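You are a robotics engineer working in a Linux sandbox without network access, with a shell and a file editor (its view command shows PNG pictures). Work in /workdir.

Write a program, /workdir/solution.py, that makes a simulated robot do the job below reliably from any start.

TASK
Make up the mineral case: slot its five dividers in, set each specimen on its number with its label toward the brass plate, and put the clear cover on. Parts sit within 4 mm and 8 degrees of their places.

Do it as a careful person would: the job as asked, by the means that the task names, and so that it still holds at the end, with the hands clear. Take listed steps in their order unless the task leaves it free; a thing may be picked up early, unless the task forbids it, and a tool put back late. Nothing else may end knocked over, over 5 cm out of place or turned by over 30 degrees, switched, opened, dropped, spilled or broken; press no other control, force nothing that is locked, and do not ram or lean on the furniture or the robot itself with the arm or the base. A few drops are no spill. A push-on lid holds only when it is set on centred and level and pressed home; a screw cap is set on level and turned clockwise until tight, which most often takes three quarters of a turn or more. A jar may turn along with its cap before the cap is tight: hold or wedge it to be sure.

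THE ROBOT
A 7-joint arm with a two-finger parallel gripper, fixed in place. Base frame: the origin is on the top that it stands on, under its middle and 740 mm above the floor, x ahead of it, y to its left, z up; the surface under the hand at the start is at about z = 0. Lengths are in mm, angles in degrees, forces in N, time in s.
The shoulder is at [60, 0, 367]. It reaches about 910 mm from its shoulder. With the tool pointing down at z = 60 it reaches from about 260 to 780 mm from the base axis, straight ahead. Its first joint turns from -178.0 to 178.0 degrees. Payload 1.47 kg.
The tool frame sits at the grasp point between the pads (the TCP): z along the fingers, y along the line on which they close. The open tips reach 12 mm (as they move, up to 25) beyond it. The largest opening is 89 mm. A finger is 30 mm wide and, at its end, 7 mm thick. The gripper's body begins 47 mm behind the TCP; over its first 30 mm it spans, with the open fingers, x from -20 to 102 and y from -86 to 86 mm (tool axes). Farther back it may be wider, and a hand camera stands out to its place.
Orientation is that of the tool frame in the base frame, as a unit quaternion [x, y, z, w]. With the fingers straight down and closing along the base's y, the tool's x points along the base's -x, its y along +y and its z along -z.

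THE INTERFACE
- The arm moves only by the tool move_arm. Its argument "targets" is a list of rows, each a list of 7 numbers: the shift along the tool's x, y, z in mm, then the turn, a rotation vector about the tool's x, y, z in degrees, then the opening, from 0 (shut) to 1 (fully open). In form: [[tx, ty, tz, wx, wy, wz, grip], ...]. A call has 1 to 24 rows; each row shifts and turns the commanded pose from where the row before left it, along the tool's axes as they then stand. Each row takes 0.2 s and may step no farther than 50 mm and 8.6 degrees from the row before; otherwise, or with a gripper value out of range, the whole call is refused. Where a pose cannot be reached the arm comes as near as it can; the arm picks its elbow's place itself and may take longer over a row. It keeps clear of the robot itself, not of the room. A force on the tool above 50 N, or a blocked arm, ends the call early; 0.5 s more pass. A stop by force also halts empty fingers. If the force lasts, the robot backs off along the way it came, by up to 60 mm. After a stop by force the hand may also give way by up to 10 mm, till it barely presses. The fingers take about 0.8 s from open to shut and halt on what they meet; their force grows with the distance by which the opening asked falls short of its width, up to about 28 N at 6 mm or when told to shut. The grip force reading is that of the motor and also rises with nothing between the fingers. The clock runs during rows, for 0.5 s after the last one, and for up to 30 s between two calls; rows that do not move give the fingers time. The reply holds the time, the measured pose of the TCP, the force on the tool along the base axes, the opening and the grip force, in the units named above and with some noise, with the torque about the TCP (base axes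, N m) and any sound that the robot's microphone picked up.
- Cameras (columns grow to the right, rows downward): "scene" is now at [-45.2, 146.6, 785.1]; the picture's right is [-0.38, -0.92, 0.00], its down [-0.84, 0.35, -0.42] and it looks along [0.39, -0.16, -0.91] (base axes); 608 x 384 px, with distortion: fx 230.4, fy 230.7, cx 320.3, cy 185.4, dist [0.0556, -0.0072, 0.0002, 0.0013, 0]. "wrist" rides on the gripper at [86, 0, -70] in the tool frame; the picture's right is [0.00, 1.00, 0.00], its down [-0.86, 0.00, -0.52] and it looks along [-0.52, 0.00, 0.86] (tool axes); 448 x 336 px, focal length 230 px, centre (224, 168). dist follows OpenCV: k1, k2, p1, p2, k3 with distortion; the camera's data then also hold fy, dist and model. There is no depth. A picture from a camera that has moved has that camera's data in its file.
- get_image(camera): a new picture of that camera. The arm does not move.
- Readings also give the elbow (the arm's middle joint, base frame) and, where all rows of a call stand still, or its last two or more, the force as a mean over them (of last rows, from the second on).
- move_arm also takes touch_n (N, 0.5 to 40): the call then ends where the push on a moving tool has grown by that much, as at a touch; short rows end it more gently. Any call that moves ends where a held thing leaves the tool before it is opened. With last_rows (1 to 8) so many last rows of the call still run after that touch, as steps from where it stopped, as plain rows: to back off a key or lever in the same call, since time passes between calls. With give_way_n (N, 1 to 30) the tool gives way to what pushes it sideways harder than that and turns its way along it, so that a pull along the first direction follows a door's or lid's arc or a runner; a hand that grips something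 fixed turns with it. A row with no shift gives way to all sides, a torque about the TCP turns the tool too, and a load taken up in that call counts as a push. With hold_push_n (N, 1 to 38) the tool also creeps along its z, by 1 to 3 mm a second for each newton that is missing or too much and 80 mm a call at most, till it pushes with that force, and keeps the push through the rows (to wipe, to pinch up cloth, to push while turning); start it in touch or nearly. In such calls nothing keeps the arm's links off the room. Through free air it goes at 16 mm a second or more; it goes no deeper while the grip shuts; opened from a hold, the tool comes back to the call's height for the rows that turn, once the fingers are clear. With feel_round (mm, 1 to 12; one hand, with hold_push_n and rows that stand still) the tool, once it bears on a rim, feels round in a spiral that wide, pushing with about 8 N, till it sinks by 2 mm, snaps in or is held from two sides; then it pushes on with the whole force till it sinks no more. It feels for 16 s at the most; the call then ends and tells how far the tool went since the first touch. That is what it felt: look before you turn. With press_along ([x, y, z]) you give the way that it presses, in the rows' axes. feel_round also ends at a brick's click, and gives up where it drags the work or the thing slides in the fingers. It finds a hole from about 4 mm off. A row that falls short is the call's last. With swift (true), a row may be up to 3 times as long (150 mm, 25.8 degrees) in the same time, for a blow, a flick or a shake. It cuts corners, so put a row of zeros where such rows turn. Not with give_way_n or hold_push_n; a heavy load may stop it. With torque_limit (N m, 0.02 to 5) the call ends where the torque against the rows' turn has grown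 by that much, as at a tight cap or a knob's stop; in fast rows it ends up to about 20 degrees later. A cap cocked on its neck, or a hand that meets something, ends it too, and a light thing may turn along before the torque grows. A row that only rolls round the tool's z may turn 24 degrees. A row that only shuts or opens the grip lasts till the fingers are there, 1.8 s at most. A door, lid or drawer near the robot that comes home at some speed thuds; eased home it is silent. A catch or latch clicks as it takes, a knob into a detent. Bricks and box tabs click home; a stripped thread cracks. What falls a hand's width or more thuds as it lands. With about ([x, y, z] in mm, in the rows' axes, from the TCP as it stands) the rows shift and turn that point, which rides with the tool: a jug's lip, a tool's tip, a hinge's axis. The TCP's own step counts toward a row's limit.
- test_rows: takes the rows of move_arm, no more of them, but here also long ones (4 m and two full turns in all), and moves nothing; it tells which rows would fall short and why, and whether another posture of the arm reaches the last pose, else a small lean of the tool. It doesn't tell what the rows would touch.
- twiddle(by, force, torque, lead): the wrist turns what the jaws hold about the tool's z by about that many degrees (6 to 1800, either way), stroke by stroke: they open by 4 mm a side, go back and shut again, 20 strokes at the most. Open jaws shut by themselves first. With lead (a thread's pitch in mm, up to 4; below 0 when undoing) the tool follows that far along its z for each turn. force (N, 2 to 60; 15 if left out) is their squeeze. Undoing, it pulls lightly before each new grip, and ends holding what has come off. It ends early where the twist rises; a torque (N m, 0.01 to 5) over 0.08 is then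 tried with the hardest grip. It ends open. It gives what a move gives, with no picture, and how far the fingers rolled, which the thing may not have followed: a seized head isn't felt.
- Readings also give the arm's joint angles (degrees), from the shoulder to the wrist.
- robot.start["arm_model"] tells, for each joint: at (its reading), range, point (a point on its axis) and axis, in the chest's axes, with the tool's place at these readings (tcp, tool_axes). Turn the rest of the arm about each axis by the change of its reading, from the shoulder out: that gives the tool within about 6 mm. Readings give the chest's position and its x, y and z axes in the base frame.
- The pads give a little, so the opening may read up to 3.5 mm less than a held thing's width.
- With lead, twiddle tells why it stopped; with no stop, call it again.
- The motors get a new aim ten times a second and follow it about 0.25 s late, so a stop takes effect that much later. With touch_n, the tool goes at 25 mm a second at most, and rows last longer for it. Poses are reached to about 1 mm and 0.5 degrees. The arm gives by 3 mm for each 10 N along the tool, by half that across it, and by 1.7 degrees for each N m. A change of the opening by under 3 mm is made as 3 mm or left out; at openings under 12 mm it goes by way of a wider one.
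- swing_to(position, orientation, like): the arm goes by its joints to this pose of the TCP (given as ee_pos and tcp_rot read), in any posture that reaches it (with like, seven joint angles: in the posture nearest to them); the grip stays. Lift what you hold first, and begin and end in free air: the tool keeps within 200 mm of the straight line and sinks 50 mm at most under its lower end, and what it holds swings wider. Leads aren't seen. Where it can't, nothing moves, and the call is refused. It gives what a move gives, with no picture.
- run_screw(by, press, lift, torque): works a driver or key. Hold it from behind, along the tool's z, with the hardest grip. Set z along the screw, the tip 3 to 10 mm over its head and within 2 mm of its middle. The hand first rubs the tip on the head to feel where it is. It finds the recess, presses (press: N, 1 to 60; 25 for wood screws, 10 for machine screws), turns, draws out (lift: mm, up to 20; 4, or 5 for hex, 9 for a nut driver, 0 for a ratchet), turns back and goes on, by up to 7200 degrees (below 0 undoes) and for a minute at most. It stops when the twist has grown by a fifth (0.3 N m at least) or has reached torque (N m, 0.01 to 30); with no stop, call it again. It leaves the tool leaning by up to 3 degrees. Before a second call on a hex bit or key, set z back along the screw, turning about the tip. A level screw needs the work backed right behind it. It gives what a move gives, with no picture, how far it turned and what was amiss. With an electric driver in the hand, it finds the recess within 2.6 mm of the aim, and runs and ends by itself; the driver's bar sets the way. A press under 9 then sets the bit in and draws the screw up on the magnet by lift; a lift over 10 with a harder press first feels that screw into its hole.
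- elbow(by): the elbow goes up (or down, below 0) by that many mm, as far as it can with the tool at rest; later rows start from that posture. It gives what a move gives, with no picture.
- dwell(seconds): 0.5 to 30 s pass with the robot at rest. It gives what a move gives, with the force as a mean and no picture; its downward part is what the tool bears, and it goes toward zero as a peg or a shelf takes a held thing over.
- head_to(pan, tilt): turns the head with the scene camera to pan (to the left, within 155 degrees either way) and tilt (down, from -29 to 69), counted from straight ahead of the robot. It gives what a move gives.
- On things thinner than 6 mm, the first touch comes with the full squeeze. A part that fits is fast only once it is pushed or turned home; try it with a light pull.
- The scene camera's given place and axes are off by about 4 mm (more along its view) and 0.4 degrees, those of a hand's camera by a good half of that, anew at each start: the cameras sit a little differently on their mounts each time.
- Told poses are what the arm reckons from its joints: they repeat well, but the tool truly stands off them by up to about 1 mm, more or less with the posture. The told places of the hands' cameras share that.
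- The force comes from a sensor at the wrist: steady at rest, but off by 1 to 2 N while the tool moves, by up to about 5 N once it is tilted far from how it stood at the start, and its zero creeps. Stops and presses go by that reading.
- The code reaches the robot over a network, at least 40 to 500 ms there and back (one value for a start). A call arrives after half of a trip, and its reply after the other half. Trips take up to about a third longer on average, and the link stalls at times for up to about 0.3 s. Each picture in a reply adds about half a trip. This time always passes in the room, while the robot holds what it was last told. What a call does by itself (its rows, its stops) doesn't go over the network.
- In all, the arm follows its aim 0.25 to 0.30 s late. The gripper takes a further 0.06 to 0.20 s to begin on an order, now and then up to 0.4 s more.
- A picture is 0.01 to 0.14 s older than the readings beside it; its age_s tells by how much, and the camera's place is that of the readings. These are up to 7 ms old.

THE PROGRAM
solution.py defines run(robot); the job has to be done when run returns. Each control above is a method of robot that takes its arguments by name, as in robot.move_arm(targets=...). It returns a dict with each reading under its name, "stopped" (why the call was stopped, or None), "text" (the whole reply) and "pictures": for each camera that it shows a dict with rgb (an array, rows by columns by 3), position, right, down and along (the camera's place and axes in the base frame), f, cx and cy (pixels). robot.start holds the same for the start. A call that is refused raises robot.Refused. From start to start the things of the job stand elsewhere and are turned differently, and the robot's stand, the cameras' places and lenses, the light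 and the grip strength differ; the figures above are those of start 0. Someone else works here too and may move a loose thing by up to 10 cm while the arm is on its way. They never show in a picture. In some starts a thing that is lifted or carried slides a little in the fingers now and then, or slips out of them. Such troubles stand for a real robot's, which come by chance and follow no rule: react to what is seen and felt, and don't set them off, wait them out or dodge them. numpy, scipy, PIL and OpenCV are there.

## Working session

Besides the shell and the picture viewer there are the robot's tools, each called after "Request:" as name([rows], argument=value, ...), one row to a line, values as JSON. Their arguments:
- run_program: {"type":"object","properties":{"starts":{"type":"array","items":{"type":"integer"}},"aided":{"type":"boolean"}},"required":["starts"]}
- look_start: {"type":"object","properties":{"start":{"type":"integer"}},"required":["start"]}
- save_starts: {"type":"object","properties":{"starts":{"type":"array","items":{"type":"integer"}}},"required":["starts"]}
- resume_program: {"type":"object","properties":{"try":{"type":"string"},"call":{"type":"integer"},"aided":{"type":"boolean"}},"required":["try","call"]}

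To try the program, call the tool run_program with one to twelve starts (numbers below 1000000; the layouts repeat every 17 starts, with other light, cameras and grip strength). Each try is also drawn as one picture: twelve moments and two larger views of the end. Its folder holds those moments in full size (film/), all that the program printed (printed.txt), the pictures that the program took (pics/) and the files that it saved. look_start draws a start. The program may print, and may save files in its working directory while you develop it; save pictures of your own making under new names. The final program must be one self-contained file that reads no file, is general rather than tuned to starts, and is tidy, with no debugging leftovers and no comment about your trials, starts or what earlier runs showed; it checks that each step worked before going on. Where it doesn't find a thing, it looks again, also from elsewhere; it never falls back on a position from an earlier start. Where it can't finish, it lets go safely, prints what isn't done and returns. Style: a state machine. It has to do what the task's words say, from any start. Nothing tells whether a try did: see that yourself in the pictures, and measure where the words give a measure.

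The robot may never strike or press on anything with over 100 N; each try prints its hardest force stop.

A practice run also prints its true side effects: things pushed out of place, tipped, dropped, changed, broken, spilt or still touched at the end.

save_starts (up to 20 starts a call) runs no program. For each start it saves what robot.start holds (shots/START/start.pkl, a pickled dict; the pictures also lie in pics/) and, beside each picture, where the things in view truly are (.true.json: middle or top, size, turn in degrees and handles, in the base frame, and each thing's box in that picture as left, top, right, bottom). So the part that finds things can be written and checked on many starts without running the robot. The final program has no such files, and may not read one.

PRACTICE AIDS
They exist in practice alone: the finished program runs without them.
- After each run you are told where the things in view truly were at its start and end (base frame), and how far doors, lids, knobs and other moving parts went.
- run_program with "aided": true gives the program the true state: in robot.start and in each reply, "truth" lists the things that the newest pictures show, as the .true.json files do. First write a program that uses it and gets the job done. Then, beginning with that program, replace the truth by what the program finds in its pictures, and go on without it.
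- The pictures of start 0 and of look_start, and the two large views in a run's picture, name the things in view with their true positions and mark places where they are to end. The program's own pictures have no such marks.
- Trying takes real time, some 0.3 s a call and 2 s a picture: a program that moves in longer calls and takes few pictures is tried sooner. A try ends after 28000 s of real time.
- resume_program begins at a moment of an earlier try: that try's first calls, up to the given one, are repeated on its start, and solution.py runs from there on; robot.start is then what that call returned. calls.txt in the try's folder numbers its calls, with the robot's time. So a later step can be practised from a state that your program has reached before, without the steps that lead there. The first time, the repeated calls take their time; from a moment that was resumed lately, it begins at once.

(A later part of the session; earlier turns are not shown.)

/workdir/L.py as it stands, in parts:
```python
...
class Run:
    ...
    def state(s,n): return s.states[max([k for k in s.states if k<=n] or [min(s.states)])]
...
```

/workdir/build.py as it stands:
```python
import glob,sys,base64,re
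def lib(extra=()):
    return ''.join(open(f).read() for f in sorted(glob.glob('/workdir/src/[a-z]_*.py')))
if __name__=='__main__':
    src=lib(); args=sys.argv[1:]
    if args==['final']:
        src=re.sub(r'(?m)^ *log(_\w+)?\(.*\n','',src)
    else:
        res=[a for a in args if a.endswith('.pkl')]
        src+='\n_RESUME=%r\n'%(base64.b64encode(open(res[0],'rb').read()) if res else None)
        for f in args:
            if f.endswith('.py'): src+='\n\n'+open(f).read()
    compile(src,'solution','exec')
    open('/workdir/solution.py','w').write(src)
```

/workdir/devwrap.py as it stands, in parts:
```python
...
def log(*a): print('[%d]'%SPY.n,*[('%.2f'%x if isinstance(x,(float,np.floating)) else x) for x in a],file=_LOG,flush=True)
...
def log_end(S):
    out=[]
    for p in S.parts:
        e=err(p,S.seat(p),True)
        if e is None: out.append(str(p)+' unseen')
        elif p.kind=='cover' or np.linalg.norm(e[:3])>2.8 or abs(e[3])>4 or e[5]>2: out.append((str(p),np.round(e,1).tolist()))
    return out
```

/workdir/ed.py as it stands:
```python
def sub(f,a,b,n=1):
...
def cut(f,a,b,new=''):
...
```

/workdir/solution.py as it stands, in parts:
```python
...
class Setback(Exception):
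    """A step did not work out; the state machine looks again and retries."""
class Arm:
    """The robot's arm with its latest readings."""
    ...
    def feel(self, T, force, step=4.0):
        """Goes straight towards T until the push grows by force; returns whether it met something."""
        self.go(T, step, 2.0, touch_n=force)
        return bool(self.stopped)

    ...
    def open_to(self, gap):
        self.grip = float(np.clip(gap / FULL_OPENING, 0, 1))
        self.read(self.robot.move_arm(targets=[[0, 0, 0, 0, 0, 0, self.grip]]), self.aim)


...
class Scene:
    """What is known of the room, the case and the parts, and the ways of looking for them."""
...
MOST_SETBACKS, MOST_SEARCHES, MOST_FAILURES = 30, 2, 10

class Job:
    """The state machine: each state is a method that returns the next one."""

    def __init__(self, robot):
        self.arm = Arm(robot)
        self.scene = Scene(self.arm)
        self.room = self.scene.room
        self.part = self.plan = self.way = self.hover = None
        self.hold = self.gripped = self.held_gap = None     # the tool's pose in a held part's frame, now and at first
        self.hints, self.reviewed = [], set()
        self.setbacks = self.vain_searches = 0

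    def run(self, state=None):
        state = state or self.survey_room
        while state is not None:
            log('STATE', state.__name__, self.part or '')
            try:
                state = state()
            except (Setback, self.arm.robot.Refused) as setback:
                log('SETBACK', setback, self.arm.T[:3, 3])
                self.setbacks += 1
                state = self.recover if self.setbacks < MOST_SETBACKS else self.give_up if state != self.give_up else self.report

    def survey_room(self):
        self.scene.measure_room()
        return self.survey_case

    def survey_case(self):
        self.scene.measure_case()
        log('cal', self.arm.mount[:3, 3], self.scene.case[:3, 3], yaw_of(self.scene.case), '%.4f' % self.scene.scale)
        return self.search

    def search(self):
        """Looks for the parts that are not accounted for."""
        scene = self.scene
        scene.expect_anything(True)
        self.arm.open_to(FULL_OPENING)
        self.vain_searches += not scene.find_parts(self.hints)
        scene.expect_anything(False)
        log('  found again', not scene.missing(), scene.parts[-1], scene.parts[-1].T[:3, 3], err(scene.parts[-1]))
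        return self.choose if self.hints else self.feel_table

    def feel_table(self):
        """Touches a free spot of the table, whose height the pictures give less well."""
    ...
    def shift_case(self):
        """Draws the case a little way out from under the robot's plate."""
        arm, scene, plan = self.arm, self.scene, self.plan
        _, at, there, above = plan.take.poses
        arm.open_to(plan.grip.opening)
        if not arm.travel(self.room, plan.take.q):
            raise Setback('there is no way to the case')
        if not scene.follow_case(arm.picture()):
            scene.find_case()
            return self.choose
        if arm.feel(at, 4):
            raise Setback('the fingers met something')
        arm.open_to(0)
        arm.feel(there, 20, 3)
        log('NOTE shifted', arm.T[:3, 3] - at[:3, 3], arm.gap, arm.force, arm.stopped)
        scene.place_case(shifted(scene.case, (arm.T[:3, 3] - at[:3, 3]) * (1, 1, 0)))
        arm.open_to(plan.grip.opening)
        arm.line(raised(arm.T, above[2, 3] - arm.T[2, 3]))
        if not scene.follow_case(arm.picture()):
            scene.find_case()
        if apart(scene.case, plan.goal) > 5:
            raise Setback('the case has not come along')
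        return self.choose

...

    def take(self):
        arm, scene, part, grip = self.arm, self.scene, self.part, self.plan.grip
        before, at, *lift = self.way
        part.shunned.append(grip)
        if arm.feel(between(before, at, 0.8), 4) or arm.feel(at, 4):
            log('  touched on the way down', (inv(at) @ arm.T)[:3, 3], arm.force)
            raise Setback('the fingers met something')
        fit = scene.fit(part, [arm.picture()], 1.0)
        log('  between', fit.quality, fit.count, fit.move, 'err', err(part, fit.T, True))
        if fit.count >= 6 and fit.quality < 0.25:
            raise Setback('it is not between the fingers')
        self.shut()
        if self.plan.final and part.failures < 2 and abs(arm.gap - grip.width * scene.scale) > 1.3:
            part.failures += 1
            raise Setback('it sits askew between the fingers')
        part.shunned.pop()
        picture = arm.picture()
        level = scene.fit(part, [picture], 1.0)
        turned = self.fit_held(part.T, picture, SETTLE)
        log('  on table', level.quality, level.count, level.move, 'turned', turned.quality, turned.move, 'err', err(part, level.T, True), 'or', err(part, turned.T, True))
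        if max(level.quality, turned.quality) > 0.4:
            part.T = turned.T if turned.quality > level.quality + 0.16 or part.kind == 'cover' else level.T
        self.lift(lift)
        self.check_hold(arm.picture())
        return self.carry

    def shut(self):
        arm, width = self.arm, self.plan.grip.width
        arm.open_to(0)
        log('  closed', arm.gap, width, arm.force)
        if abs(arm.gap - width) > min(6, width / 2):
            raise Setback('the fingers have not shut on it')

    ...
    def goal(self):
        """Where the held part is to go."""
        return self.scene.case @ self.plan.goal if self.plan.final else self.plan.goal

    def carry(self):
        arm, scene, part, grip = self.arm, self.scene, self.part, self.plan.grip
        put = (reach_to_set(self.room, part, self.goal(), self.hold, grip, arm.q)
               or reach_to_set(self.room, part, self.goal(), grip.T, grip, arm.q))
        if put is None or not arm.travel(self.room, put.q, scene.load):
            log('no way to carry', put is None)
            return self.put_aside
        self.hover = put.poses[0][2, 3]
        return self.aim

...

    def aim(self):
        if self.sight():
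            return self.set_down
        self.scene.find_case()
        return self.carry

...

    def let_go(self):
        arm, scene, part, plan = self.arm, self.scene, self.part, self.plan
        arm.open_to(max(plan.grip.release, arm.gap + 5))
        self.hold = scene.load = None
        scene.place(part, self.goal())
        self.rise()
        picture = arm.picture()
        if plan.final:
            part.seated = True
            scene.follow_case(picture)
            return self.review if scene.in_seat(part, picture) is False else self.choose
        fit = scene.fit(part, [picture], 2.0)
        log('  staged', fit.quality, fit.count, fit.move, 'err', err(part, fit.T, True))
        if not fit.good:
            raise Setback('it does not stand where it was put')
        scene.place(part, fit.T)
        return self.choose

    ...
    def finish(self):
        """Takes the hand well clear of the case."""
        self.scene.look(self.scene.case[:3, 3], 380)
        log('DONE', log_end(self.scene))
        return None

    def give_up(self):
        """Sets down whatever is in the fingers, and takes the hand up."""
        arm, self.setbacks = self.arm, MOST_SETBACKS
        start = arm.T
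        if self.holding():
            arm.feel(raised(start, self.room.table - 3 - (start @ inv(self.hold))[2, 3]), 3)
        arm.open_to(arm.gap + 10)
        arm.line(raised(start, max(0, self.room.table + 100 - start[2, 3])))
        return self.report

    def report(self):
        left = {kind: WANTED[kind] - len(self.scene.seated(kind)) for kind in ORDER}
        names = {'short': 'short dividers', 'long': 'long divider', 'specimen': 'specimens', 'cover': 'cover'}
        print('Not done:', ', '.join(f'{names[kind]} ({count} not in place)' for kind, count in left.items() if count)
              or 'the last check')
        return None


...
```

```bash
cd /workdir && cat src/h_stray.py | cut -c1-260
```

```text
# ---------------------------------------------------------------- finding a part that has fallen, in any pose

EDGE_BINS = 12


def edge_maps(picture):
    """For each of several directions, how clearly an edge of that direction runs through or beside each pixel."""
    smooth = cv2.GaussianBlur(np.log(picture.rgb + 25), (0, 0), 0.8)
    dx, dy = (cv2.Sobel(smooth, cv2.CV_32F, *order) / 8 for order in ((1, 0), (0, 1)))
    doubled = ((dy - 1j * dx) ** 2).mean(2)
    size = np.sqrt(np.abs(doubled))
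    strength = size / np.hypot(size, 0.03) * (size / (cv2.dilate(size, np.ones((3, 3))) + 1e-6)) ** 2
    maps = [strength * np.maximum(np.cos(np.angle(doubled) - 2 * np.pi * k / EDGE_BINS), 0) ** 5 for k in range(EDGE_BINS)]
    maps = np.stack([cv2.GaussianBlur(cv2.dilate(np.float32(image), np.ones((2, 2))), (0, 0), 0.6) for image in maps])
    return np.pad((maps - 0.3) * picture.free, ((0, 0), (1, 1), (1, 1)))


def edge_support(picture, maps, middle, half):
    """How well a picture bears out short pieces of edge: above zero where it does, zero where they are out of view."""
    a, b = picture.project(middle - half), picture.project(middle + half)
    column, row = np.moveaxis(np.clip((a + b) / 2 + 2, 0, np.array(maps.shape[:0:-1]) - 1).astype(int), -1, 0)
    slant = np.arctan2(b[..., 1] - a[..., 1], b[..., 0] - a[..., 0])
    return maps[np.rint(slant / np.pi * EDGE_BINS).astype(int) % EDGE_BINS, row, column]


def lines_in_space(pictures, maps, room, target, reach, lengths):
    """Straight edges near a point on which the pictures agree, as pairs of ends."""
    heights, found = room.table + np.arange(0, 66, 1.5), []
    for picture in pictures:
        data, segments = picture.data, []
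        for channel in (55 * picture.log.mean(2) - 70, 128 + 110 * (picture.log[..., 1] - picture.log[..., 2])):
            lines = cv2.createLineSegmentDetector().detect(np.uint8(np.clip(channel, 0, 255)))[0]
            segments += [] if lines is None else list(lines.reshape(-1, 2, 2))
        for segment in segments:
            rays = np.c_[(segment + 0.5 - (data['cx'], data['cy'])) / data['f'], np.ones(2)] @ picture.camera[:3, :3].T
            if rays[:, 2].max() > -0.2:
                continue
            a, b = picture.eye + rays[:, None] * ((heights - picture.eye[2]) / rays[:, 2:])[..., None]
            if np.linalg.norm((a[8] + b[8]) / 2 - target) > reach or not lengths[0] < np.linalg.norm(a[8] - b[8]) < 1.3 * lengths[1]:
                continue
            a, b = (ends.reshape(-1, 3) for ends in np.broadcast_arrays(a[:, None], b))
            length = np.linalg.norm(b - a, axis=1)
            likely = (length < lengths[1]) & (np.abs(b - a)[:, 2] < 0.7 * length)
            a, b = a[likely], b[likely]
            if len(a):
                middle, half = np.linspace(0.9 * a + 0.1 * b, 0.1 * a + 0.9 * b, 6), (b - a) / 12
                support = sum(np.maximum(edge_support(other, its_maps, middle, half).mean(0), 0)
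                              for other, its_maps in zip(pictures, maps) if other is not picture)
                best = np.argmax(support)
                if support[best] > 0.55:
                    found.append((a[best], b[best]))
    return found


def poses_on_line(a, b, low, high):
    """The poses of a box in which one of its edges along x lies on a line, flush with either end of it."""
    poses, rolls = [], rot(0, np.arange(0, 360, 200 / np.linalg.norm((high - low)[1:])))
    for start, end in ((a, b), (b, a)):
        x = unit(end - start)
        y = unit(np.cross(UP, x))
        R = np.stack([x, y, np.cross(x, y)], 1) @ rolls
        for point, corner in ((start, low), (end, (high[0], *low[1:]))):
            T = np.tile(np.eye(4), (len(R), 1, 1))
            T[:, :3, :3], T[:, :3, 3] = R, point - R @ corner
            poses.append(T)
    return np.concatenate(poses)


def notch_contrast(kind, T, picture, scale):
    """How much better a divider's notches show where they should be than at its other edge (from -1 to 1)."""
    places, height = NOTCHES[kind]
    grid = [[[(x + along, 0, z) for along in np.arange(-9, 9.1, 0.5)] for x in places] for z in (height, DIVIDER_HEIGHT - height)]
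    colour, seen = picture.flatten(apply(T, scale * np.array(grid)))
    odd = np.abs(colour - np.median(colour, axis=2, keepdims=True)).mean(3) * seen.all((0, 2))[:, None]
    there, opposite = odd.mean(1)[:, 10:-10].max(1)
    return (there - opposite) / (there + opposite + 0.05)


def face_merit(part, T, pictures, hiders, scale):
    """How well the broad faces look as they should at a pose (about 1 at best): labelled, dark, or tan and notched."""
    low, high = np.array(part.slabs()[0])
    thin, merits = np.argmin(high - low), [0.0]
    for picture in pictures:
        sight = unit(apply(inv(T), picture.eye) - (low + high) / 2)[thin]
        spans = list(np.linspace(low + 3, high - 3, 7).T)
        spans[thin] = (high if sight > 0 else low)[thin]
        grid = apply(T, np.stack(np.meshgrid(*spans), -1).reshape(-1, 3))
        colour, seen = picture.flatten(grid)
        for box in hiders:
            seen &= ~box.hides(picture.eye, grid + 3 * UP)
        if part.kind == 'specimen' and sight > 0.2:
            merits.append(likeness(picture, T, scale)[part.number] * 1.3)
        elif abs(sight) > 0.2 and seen.mean() > 0.4:
            typical = np.median(colour[seen], axis=0)
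            plain = (np.abs(colour[seen] - typical).mean(1) < 0.15).mean() ** 2
            if part.kind == 'specimen':
                merits.append(plain * (typical.mean() < np.median(picture.log) - 0.4))
            else:
                merits.append(0.6 * plain * (typical[0] > typical[2] + 0.05) + 0.6 * notch_contrast(part.kind, T, picture, scale))
    return np.mean(sorted(merits)[-2:])


class StraySearch:
    """Looks in pictures for a part near a point, lying in any way, by the edges of the box that it stands on."""

    def __init__(self, room, part, target, hiders, scale):
        self.room, self.part, self.target, self.scale = room, part, target, scale
        self.low, self.high = low, high = np.array(part.slabs()[0])
        self.middle, self.reach = (low + high) / 2, 150 + high[0] / 2
        turns = range(0, 360, 90) if part.kind == 'specimen' else [0]
        self.ways_round = [pose(rot(2, yaw) @ rot(0, roll), high * UP * roll / 180) for yaw in turns for roll in (0, 180)]
        self.solids = room.solids(target, 2 * self.reach)
        self.hiders = [box for box in hiders if box.distance(target) < 2 * self.reach]
        inner, top = (UNSEEN, BASE_SIDE) if part.kind == 'specimen' else (EITHER, high[2])
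        edges = prism_edges(oblong(*low[:2], *high[:2]), 0, top, EITHER, inner, inner)
        self.shape = Shape([(*edge[:5], inner) for edge in edges], [(low + 0.5, high - 0.5)], (high - low).sum() / 14, scale, 0.05)

    def own_edges(self, T):
        """Which pieces of edge at a pose do not run along other things, whose edges they could be taken for."""
        places, ways = apply(T, self.shape.middle), unit(self.shape.half) @ T[:3, :3].T
        return ~np.any([(box.distance(places) < 18) & (np.abs(ways @ box.T[:3, :3]).max(1) > 0.99)
                        for box in self.solids + [PLATE]], axis=0)

    def can_rest(self, T):
        """Whether the part would lie on something and in nothing."""
        spans = (np.linspace(a + 1, b - 1, int((b - a - 2) / 12) + 2) for a, b in zip(*self.part.slabs()[0]))
        points = apply(T, np.stack(np.meshgrid(*spans), -1).reshape(-1, 3))
        solid = np.min([points[:, 2] - self.room.table + 1.5] + [box.distance(points) for box in self.solids], axis=0)
        return (solid < -0.2).mean() < 0.15 and abs(self.room.things_distance(points, ('unknown',)).min()) < 7

    def support(self, poses, picture, maps):
        """How well a picture bears out each piece of edge at each of many poses."""
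        shape, R = self.shape, poses[:, :3, :3].transpose(0, 2, 1)
        middle = shape.middle @ R + poses[:, None, :3, 3]
        left, right = ((((picture.eye - middle) * (face @ R)).sum(-1) > 0) for face in (shape.left, shape.right))
        return edge_support(picture, maps, middle, shape.half @ R) * np.where(left & right, 0.3, left | right)

    def rough_poses(self, pictures):
        """Poses that put one of the box's edges on a line in the pictures, best first."""
        length, found = self.high[0] - self.low[0], []
        maps = [edge_maps(picture) for picture in pictures]
        for line in lines_in_space(pictures, maps, self.room, self.target, self.reach, (min(0.35 * length, 35), length + 8)):
            poses = poses_on_line(*line, self.low, self.high)
            poses = poses[(poses[:, 2, :3] @ self.shape.middle.T).min(1) + poses[:, 2, 3] > self.room.table - 3]
            if len(poses):
                score = sum(self.support(poses, picture, its_maps) for picture, its_maps in zip(pictures, maps))
                found += [(score[k] @ np.where(self.own_edges(poses[k]), 1, 0.25), poses[k])
                          for k in np.argsort(-score.sum(1))[:2] if self.can_rest(poses[k])]
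        distinct = []
        for _, T in sorted(found, key=lambda option: -option[0])[:200]:
            points = apply(T, corners(self.low, self.high))
            if all(cdist(points, apply(other, corners(self.low, self.high))).min(1).max() > 6 for other in distinct):
                distinct.append(T)
        return distinct

    def best_fit(self, guesses, pictures):
        """The most convincing pose near any of these guesses, whichever way round: (merit, pose)."""
        spread, found = (4, 2, 2, *np.minimum(200 / (self.high - self.low)[[1, 0, 0]], 8)), []
        for guess in guesses:
            fit = Fit(self.shape, guess, pictures, spread, guess @ pose(p=(self.low + self.high) / 2), self.hiders)
            if fit.count > 8 * len(pictures) and self.can_rest(fit.T):
                edges = (fit.agree * np.where(self.own_edges(fit.T), 1, 0.4)[fit.pieces]).mean()
                found += [(edges + 0.5 * face_merit(self.part, fit.T @ way, pictures, self.hiders, self.scale), fit.T @ way)
                          for way in self.ways_round]
        return max(found, key=lambda option: option[0], default=(0, None))


class LabelSearch(StraySearch):
    """Looks for a specimen that lies face up by its label, which stands out even where the dark base does not."""

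    def __init__(self, room, part, target, hiders, scale):
        super().__init__(room, part, target, hiders, scale)
        self.low, self.high = np.array(slab(LABEL, BASE_HEIGHT, BASE_HEIGHT))
        self.shape = Shape(patch_edges(oblong(*LABEL), BASE_HEIGHT, BRIGHTER), (), 4, scale)
        self.ways_round = [np.eye(4), upright(0, 2 * LABEL_Y, 0, 180)]

    def own_edges(self, T):
        return np.ones(len(self.shape.middle), bool)

    def support(self, poses, picture, maps):
        """Also counts how much whiter than the base beside the crystal the label is."""
        spots = np.array([(x, y, BASE_HEIGHT) for x in (-17, -6, 6, 17) for y in (-18, -12)]
                         + [(x, y, BASE_HEIGHT) for x in (-17, 17) for y in (-7, -1, 8, 17)])
        colour, seen = picture.flatten(spots @ poses[:, :3, :3].transpose(0, 2, 1) + poses[:, None, :3, 3])
        contrast = np.percentile(colour[:, :8].min(2), 25, axis=1) - np.percentile(colour[:, 8:].max(2), 65, axis=1)
        facing = ((picture.eye - poses[:, :3, 3]) * poses[:, :3, 2]).sum(1) > 0
        return super().support(poses, picture, maps) + 0.2 * (np.clip(contrast, 0, 1) * seen.all(1) * facing)[:, None]

    def best_fit(self, guesses, pictures):
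        """Four edges are more easily matched by chance than those of a box, so their fit counts for less."""
        merit, T = super().best_fit(guesses, pictures)
        return merit - 0.15, T


class CoverSearch:
    """Looks in pictures for the cover near a point, level or not, beginning with its knob."""

    def __init__(self, room, target, shape):
        self.room, self.target, self.shape, self.middle = room, target, shape, COVER_TOP * UP

    def rough_poses(self, pictures):
        """The cover turned in all ways about the point where the pictures agree best on the knob."""
        rays = [(picture.eye, unit(T[:3, 3] + KNOB_TOP * UP - picture.eye))
                for picture in pictures for _, T in candidates('cover', self.room, picture)[:3]]
        if not rays:
            return []
        heights = self.room.table + KNOB_TOP + np.arange(-8, 50.0)[:, None]
        points = np.vstack([eye + way * (heights - eye[2]) / way[2] for eye, way in rays])
        miss = sum(np.minimum(np.linalg.norm(np.cross(points - eye, way), axis=1), 6) for eye, way in rays)
        return [upright(*points[np.argmin(miss)] - KNOB_TOP * UP, yaw) for yaw in range(0, 180, 5)]

    def best_fit(self, guesses, pictures):
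        fits = [Fit(self.shape, T, pictures, (2, 2, 2, 10, 6, 3), raised(T, KNOB_TOP), (PLATE, COLUMN)) for T in guesses]
        return max(((1.6 * fit.quality, fit.T) for fit in fits), key=lambda option: option[0], default=(0, None))
```

```bash
cd /workdir && cat devwrap.py; cat ed.py; cat bd.sh; grep -n "run(\|\.state" dropper.py dropper2.py; awk 'length>125 {print FILENAME": "FNR": "length}' src/[a-z]_*.py | wc -l
```

```text
import pickle as _pickle, time as _time
_LOG=open('log.txt','w'); np.set_printoptions(precision=1,suppress=True,linewidth=220)
def log(*a): print('[%d]'%SPY.n,*[('%.2f'%x if isinstance(x,(float,np.floating)) else x) for x in a],file=_LOG,flush=True)
class _Spy:
    def __init__(s,r): s.r=r; s.start=r.start; s.Refused=r.Refused; s.rec=[('start',{},r.start)]; s.n=0; s.truth=[]; s.seen=[]; s.f=open('trace.txt','w')
    def __getattr__(s,name):
        def call(**kw):
            try: o=getattr(s.r,name)(**kw)
            except s.Refused as e:
                print('   REFUSED',name,e,file=s.f,flush=True); raise
            s.n+=1; s.rec.append((name,kw,o))
            if 'truth' in o and name=='get_image': s.truth=o['truth']; s.seen=o['truth']+s.seen[:400]
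            if 'ee_pos' in o: print(s.n,name,o['t'],o['ee_pos'],'q',np.round(o['joint angles']).astype(int).tolist(),'F',o['wrist_force'],o['wrist_torque'],'gap',o['finger_gap'],o['grasp_force'],(o['stopped'] or '')[:90],[l for l in o['text'].split('\n') if 'sound' in l or 'hear' in l] or '',file=s.f,flush=True)
            else: print(s.n,name,o['text'][:200],file=s.f,flush=True)
            return o
        return call
_run=run
def run(robot):
    global SPY
    SPY=_Spy(robot)
    try: _resume(SPY) if _RESUME else _run(SPY)
    except Exception:
        import traceback; log(traceback.format_exc()); print('CRASH')
    finally:
        for k in range(0,len(SPY.rec),150): _pickle.dump(SPY.rec[k:k+150],open('rec%04d.pkl'%k,'wb'))

def err(p,T=None,recent=False):
    T=p.T if T is None else T
    key=MINERALS[p.number][0] if p.kind=='specimen' and p.number is not None else p.kind
    c=[t for t in (SPY.truth if recent else SPY.seen) if key in t['name'] and ('cover' in t['name'])==(key=='cover')]
    if not c: return None
    t=min(c,key=lambda t:np.linalg.norm(t['centre'][:2]-T[:2,3])) if key in('short','specimen') else c[0]
    h=t['size'][2]/2
    return np.r_[apply(T,(0,0,(CRYSTALS[p.number][0]/2 if p.kind=='specimen' and p.number is not None else h)))-t['centre'],wrap(yaw_of(T)-t['yaw'],360 if p.kind=='specimen' else 180),tilt_of(T),t['tilt']]
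def log_parts(S):
    for p in S.parts: log(' ',p,p.T[:3,3],round(yaw_of(p.T),1),len(p.pictures),err(p))
def log_state(J):
    S=J.scene
    _pickle.dump(dict(bench=S.room.bench,leaflet=S.room.leaflet.__dict__,case=S.case,digits=S.digits,scale=S.scale,mount=J.arm.mount,q=J.arm.q,grip=J.arm.grip,parts=[(p.kind,p.number,p.T,p.seated) for p in S.parts],fallen=[p.fallen for p in S.parts],lost=[(p.kind,p.number,p.T) for p in S.lost]),open('state%04d.pkl'%SPY.n,'wb'))

def _resume(robot):
    import base64
    d=_pickle.loads(base64.b64decode(_RESUME))
    J=Job.__new__(globals().get('Dropper',Job)); J.arm=arm=Arm(robot); arm.mount=d['mount']; arm.grip=d['grip']
    _fb,_P=find_bench,Picture
    globals()['find_bench']=lambda p:(1,d['bench']); globals()['Picture']=lambda *a,**k:None
    st=robot.start; robot.start=dict(st,pictures=dict(scene=None,wrist=None))
    J.__init__(robot); globals()['find_bench']=_fb; globals()['Picture']=_P
    J.arm.mount=d['mount']; J.arm.grip=d['grip']; S=J.scene; S.room.slack=0; S.room.set_pegs(); S.room.leaflet.__dict__=d['leaflet']; S.scale=d['scale']; S.shapes=make_shapes(S.scale)
    S.expect_anything(False); S.digits=d['digits']; S.case=S.case_origin=d['case']; S.place_case(d['case'])
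    for k,n,T,seated in d['parts']:
        p=Part(k,T); p.number=n; p.seated=seated; S.parts.append(p); S.place(p,T)
    for p,f in zip(S.parts,d.get('fallen',[])): p.fallen=f
    for k,n,T in d.get('lost',[]): p=Part(k,T); p.number=n; S.lost.append(p)
    J.hints=[S.case[:3,3]]; J.run(J.choose)

def err_case(T):
    c=[t for t in SPY.truth if t['name']=='mineral case']
    return np.r_[apply(T,(0,-6,9.5))-c[0]['centre'],wrap(yaw_of(T)-c[0]['yaw'])] if c else None
def log_picture(J,tag):
    J.arm.picture(); log('  '+tag,'err',err(J.part,J.arm.T@inv(J.hold) if J.hold is not None else None,True))

def log_end(S):
    out=[]
    for p in S.parts:
        e=err(p,S.seat(p),True)
        if e is None: out.append(str(p)+' unseen')
        elif p.kind=='cover' or np.linalg.norm(e[:3])>2.8 or abs(e[3])>4 or e[5]>2: out.append((str(p),np.round(e,1).tolist()))
    return out
def sub(f,a,b,n=1):
    f='/workdir/'+(f if '.' in f else 'src/'+f+'.py'); s=open(f).read(); assert s.count(a)>=1,(f,a); open(f,'w').write(s.replace(a,b) if n==0 else s.replace(a,b,n))
def cut(f,a,b,new=''):
    f='/workdir/'+(f if '.' in f else 'src/'+f+'.py'); s=open(f).read(); i=s.index(a); j=s.index(b,i) if b else len(s); open(f,'w').write(s[:i]+new+s[j:])
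(echo "_MODE='$1'"; cat dropper2.py)>/tmp/d.py; python3 build.py devwrap.py /tmp/d.py
dropper.py:48:def _run(robot): Dropper(robot).run()
dropper2.py:33:def _run(robot): Dropper(robot).run()
26
```

```bash
cd /workdir && cat > e_.py <<'EOF'
from ed import *
cut('p_job','class Job:','    def survey_room(self):','''class Job:
    """The state machine: each state is a method that returns the next one.

    survey_room -> survey_case -> search -> feel_table -> choose
    choose -> approach -> take -> carry -> aim -> set_down -> let_go -> choose     (once or twice for each part)
    choose -> review -> choose -> ... -> finish                                    (after each step of the job)
    choose -> shift_case -> choose                                                 (no room over the case)
    choose -> pick_up -> [tip_over] -> stand_up or drag -> recover                 (a part has fallen over)
    any setback -> recover -> [retrieve -> search] -> choose, or give_up -> report
    """

    def __init__(self, robot):
        self.arm = Arm(robot)
        self.scene = Scene(self.arm)
        self.room = self.scene.room
        self.state = self.survey_room
        self.part = self.plan = self.way = self.hover = None
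        self.hold = self.gripped = self.held_gap = None     # the tool's pose in a held part's frame, now and at first
        self.hints, self.reviewed = [], set()
        self.setbacks = self.vain_searches = 0

    def run(self):
        while self.state is not None:
            log('STATE', self.state.__name__, self.part or '')
            try:
                self.state = self.state()
            except (Setback, self.arm.robot.Refused, np.linalg.LinAlgError) as setback:
                log('SETBACK', setback, self.arm.T[:3, 3])
                print(f'Setback with {self.part}: {setback}' if self.part else f'Setback: {setback}')
                self.setbacks += 1
                if self.state == self.give_up:
                    self.state = self.report
                else:
                    self.state = self.recover if self.setbacks < MOST_SETBACKS else self.give_up

''')
sub('devwrap.py','J.run(J.choose)','J.state=J.choose; J.run()')
sub('p_job','''            raise Setback('the fingers met something')
        arm.open_to(0)
        arm.feel(there, 20, 3)''','''            raise Setback('the fingers met something')
        self.shut()
        arm.feel(there, 20, 3)''')
sub('p_job','''    def take(self):
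''','''    def take(self):
        """Goes down round the part, shuts the fingers on it and lifts it."""
''')
sub('p_job','''    def carry(self):
''','''    def carry(self):
        """Brings the held part over its goal."""
''')
sub('p_job','''    def aim(self):
''','''    def aim(self):
        """Makes sure of the goal from above it, and looks for the case if that has been moved."""
''')
sub('p_job','''    def let_go(self):
''','''    def let_go(self):
        """Opens the fingers, rises, and checks that the part has stayed where it was put."""
''')
sub('p_job','''        arm, self.setbacks = self.arm, MOST_SETBACKS
        start = arm.T
''','''        arm, start = self.arm, self.arm.T
''')
sub('p_job','''        log('DONE', log_end(self.scene))
''','''        log('DONE', log_end(self.scene))
        print('The case is made up.')
''')
sub('p_job','''    def report(self):
''','''    def report(self):
        """Says what is left to do."""
''')
EOF
python3 e_.py && python3 build.py final && awk 'length>120 {print FNR": "length": "$0}' solution.py | cut -c1-200
```

```text
336: 125:         """Room to spare around the hand and its load at tool poses: from fixed things, and beyond margin from loose ones."""
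344: 126:             fixed = np.minimum(fixed, np.minimum(stand_distance(points), self.fixed_distance(points)).min(1) - min(margin, 3))
364: 126:             spare = np.minimum(spare, np.linalg.norm(p[:, 4] + R[:, 4] @ wrist - p[:, 1] - R[:, 1] @ housing, axis=1) - least)
809: 127:     knob = [edge for k, edge in enumerate(prism_edges(circle(KNOB_RADIUS), COVER_TOP, KNOB_TOP, EITHER, EITHER)) if k % 3 == 0]
916: 129:     grid = plane_grid(room.bench @ upright(0, LEAFLET_FOOT, 0) @ pose(rot(0, LEAFLET_SLOPE)) @ pose(p=(0, 60, 0)), 800, 70, step)
1066: 128:     ink, weight = (cv2.resize(np.float32(image), (38, 3), interpolation=cv2.INTER_AREA) for image in (-light / (lit + 4), seen))
1069: 128:     trend = ndimage.gaussian_filter1d(prints * weight, 5, mode='nearest') / ndimage.gaussian_filter1d(weight, 5, mode='nearest')
1073: 131:     off = (np.array([red - green, green - blue, (red + green + blue) / 3]) - [tint for _, tint, _ in MINERALS]) / (0.12, 0.12, 0.5)
1195: 121:         ways += [Grip((x, 0), yaw, lean, lowest, DIVIDER_HEIGHT, cost + abs(x) / 12 + 5 * (abs(x) > 8) + 7 * (lean != 0),
1197: 124:                  for x in np.union1d(places, -places) for yaw in (0, 180) for roll in (90, -90) for lean in (0, 20, -20, 40)
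1237: 121:         if all_clear(room, [T] + lift, grip.width, 1.5, (part,)) and all_clear(room, lift, grip.width, 4, (part,), load):
1419: 127:             if all_clear(room, poses[:2], grip.opening, 1.5, ('case',)) and all_clear(room, poses[1:], grip.opening, 1.5, own):
1439: 123:     maps = [strength * np.maximum(np.cos(np.angle(doubled) - 2 * np.pi * k / EDGE_BINS), 0) ** 5 for k in range(EDGE_BINS)]
1465: 133:             if np.linalg.norm((a[8] + b[8]) / 2 - target) > reach or not lengths[0] < np.linalg.norm(a[8] - b[8]) < 1.3 * lengths[1]:
1498: 130:     grid = [[[(x + along, 0, z) for along in np.arange(-9, 9.1, 0.5)] for x in places] for z in (height, DIVIDER_HEIGHT - height)]
1525: 130:                 merits.append(0.6 * plain * (typical[0] > typical[2] + 0.05) + 0.6 * notch_contrast(part.kind, T, picture, scale))
1537: 122:         self.ways_round = [pose(rot(2, yaw) @ rot(0, roll), high * UP * roll / 180) for yaw in turns for roll in (0, 180)]
1542: 131:         self.shape = Shape([(*edge[:5], inner) for edge in edges], [(low + 0.5, high - 0.5)], (high - low).sum() / 14, scale, 0.05)
1568: 125:         for line in lines_in_space(pictures, maps, self.room, self.target, self.reach, (min(0.35 * length, 35), length + 8)):
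1589: 124:                 found += [(edges + 0.5 * face_merit(self.part, fit.T @ way, pictures, self.hiders, self.scale), fit.T @ way)
1639: 121:         fits = [Fit(self.shape, T, pictures, (2, 2, 2, 10, 6, 3), raised(T, KNOB_TOP), (PLATE, COLUMN)) for T in guesses]
1788: 125:         self.room.things['case'] = [Box(T, *self.scale * np.array(bulk)) for bulk in [slab(PLINTH, 0, FLOOR)] + wall_slabs()]
1841: 124:         fit = Fit(shape, self.seat(part), [picture], (1.0, 1.0, 0.3, 0, 0, TURN_DOUBT[part.kind]), hiders=self.hiders(part))
1865: 138:             views += viewpoints(self.room, target, 1.3 * distance, self.arm.gap, (5, 25, 45, -15, 65, -35), range(0, 360, 30), self.arm.q)
1910: 122:                             fit = Fit(self.shapes['case'], guess, [picture], (4, 4, 0, 0, 0, 1.5), hiders=(PLATE, COLUMN))
1941: 124:         for picture in self.room_pictures + self.case_pictures + self.overviews + sum((p.pictures for p in self.parts), []):
1946: 124:         self.shapes, self.digits = make_shapes(self.scale), digit_outlines(self.case_pictures, self.case_origin, self.scale)
1987: 121:         likely = [(merit, part) for merit, part in self.proposals if part.kind == kind and merit > min(best, 1.35) - 0.2]
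2020: 130:             if not (fit and fit.good) or (part.kind in HALF_LENGTH and not ends_sharply([picture], part.kind, fit.T, self.scale)):
2049: 133:         records = [other for other in self.lost if other.kind == part.kind and (part.kind == 'short' or other.number == part.number)]
2082: 124:             if (part.kind == 'short' or number == part.number) and any(lies_at(T, way) for way in turned_seats(part, seat)):
2144: 128: NUDGES = ((0, 0, 0), (1.2, 0, 0), (-1.2, 0, 0), (0, 1.1, 0), (0, -1.1, 0), (2.4, 0, 0), (-2.4, 0, 0), (0, 0, 1.6), (0, 0, -1.6),
2145: 127:           (1.4, 1.3, 0), (-1.4, -1.3, 0), (1.4, -1.3, 0), (-1.4, 1.3, 0), (3.6, 0, 0), (-3.6, 0, 0), (0, 2.3, 0), (0, -2.3, 0))
2146: 122: # How far a held part may be from where it was gripped, along and about the pads' width, the closing line and the upright.
2358: 130:         slid = max((self.fit_held(guess @ upright(0, 0, 0, turn), picture, SLIDE) for turn in turns), key=lambda fit: fit.quality)
2400: 126:             for height, force, step in ((rim + 5, 4, 4.0), (rim - 4, 3, 0.8), (plan.final * plan.grip.early or -2.5, 4, 1.5)):
2456: 133:             picture = scene.look(apply(scene.case, (0, 0, WALL_TOP)), 220, leans, yaw_of(scene.case) + turn + np.arange(-40, 41, 20))
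2541: 126:         if any(arm.travel(self.room, q, self.scene.load) for q in tipping_postures(self.room, part, self.hold, arm.q)[:12:3]):
```

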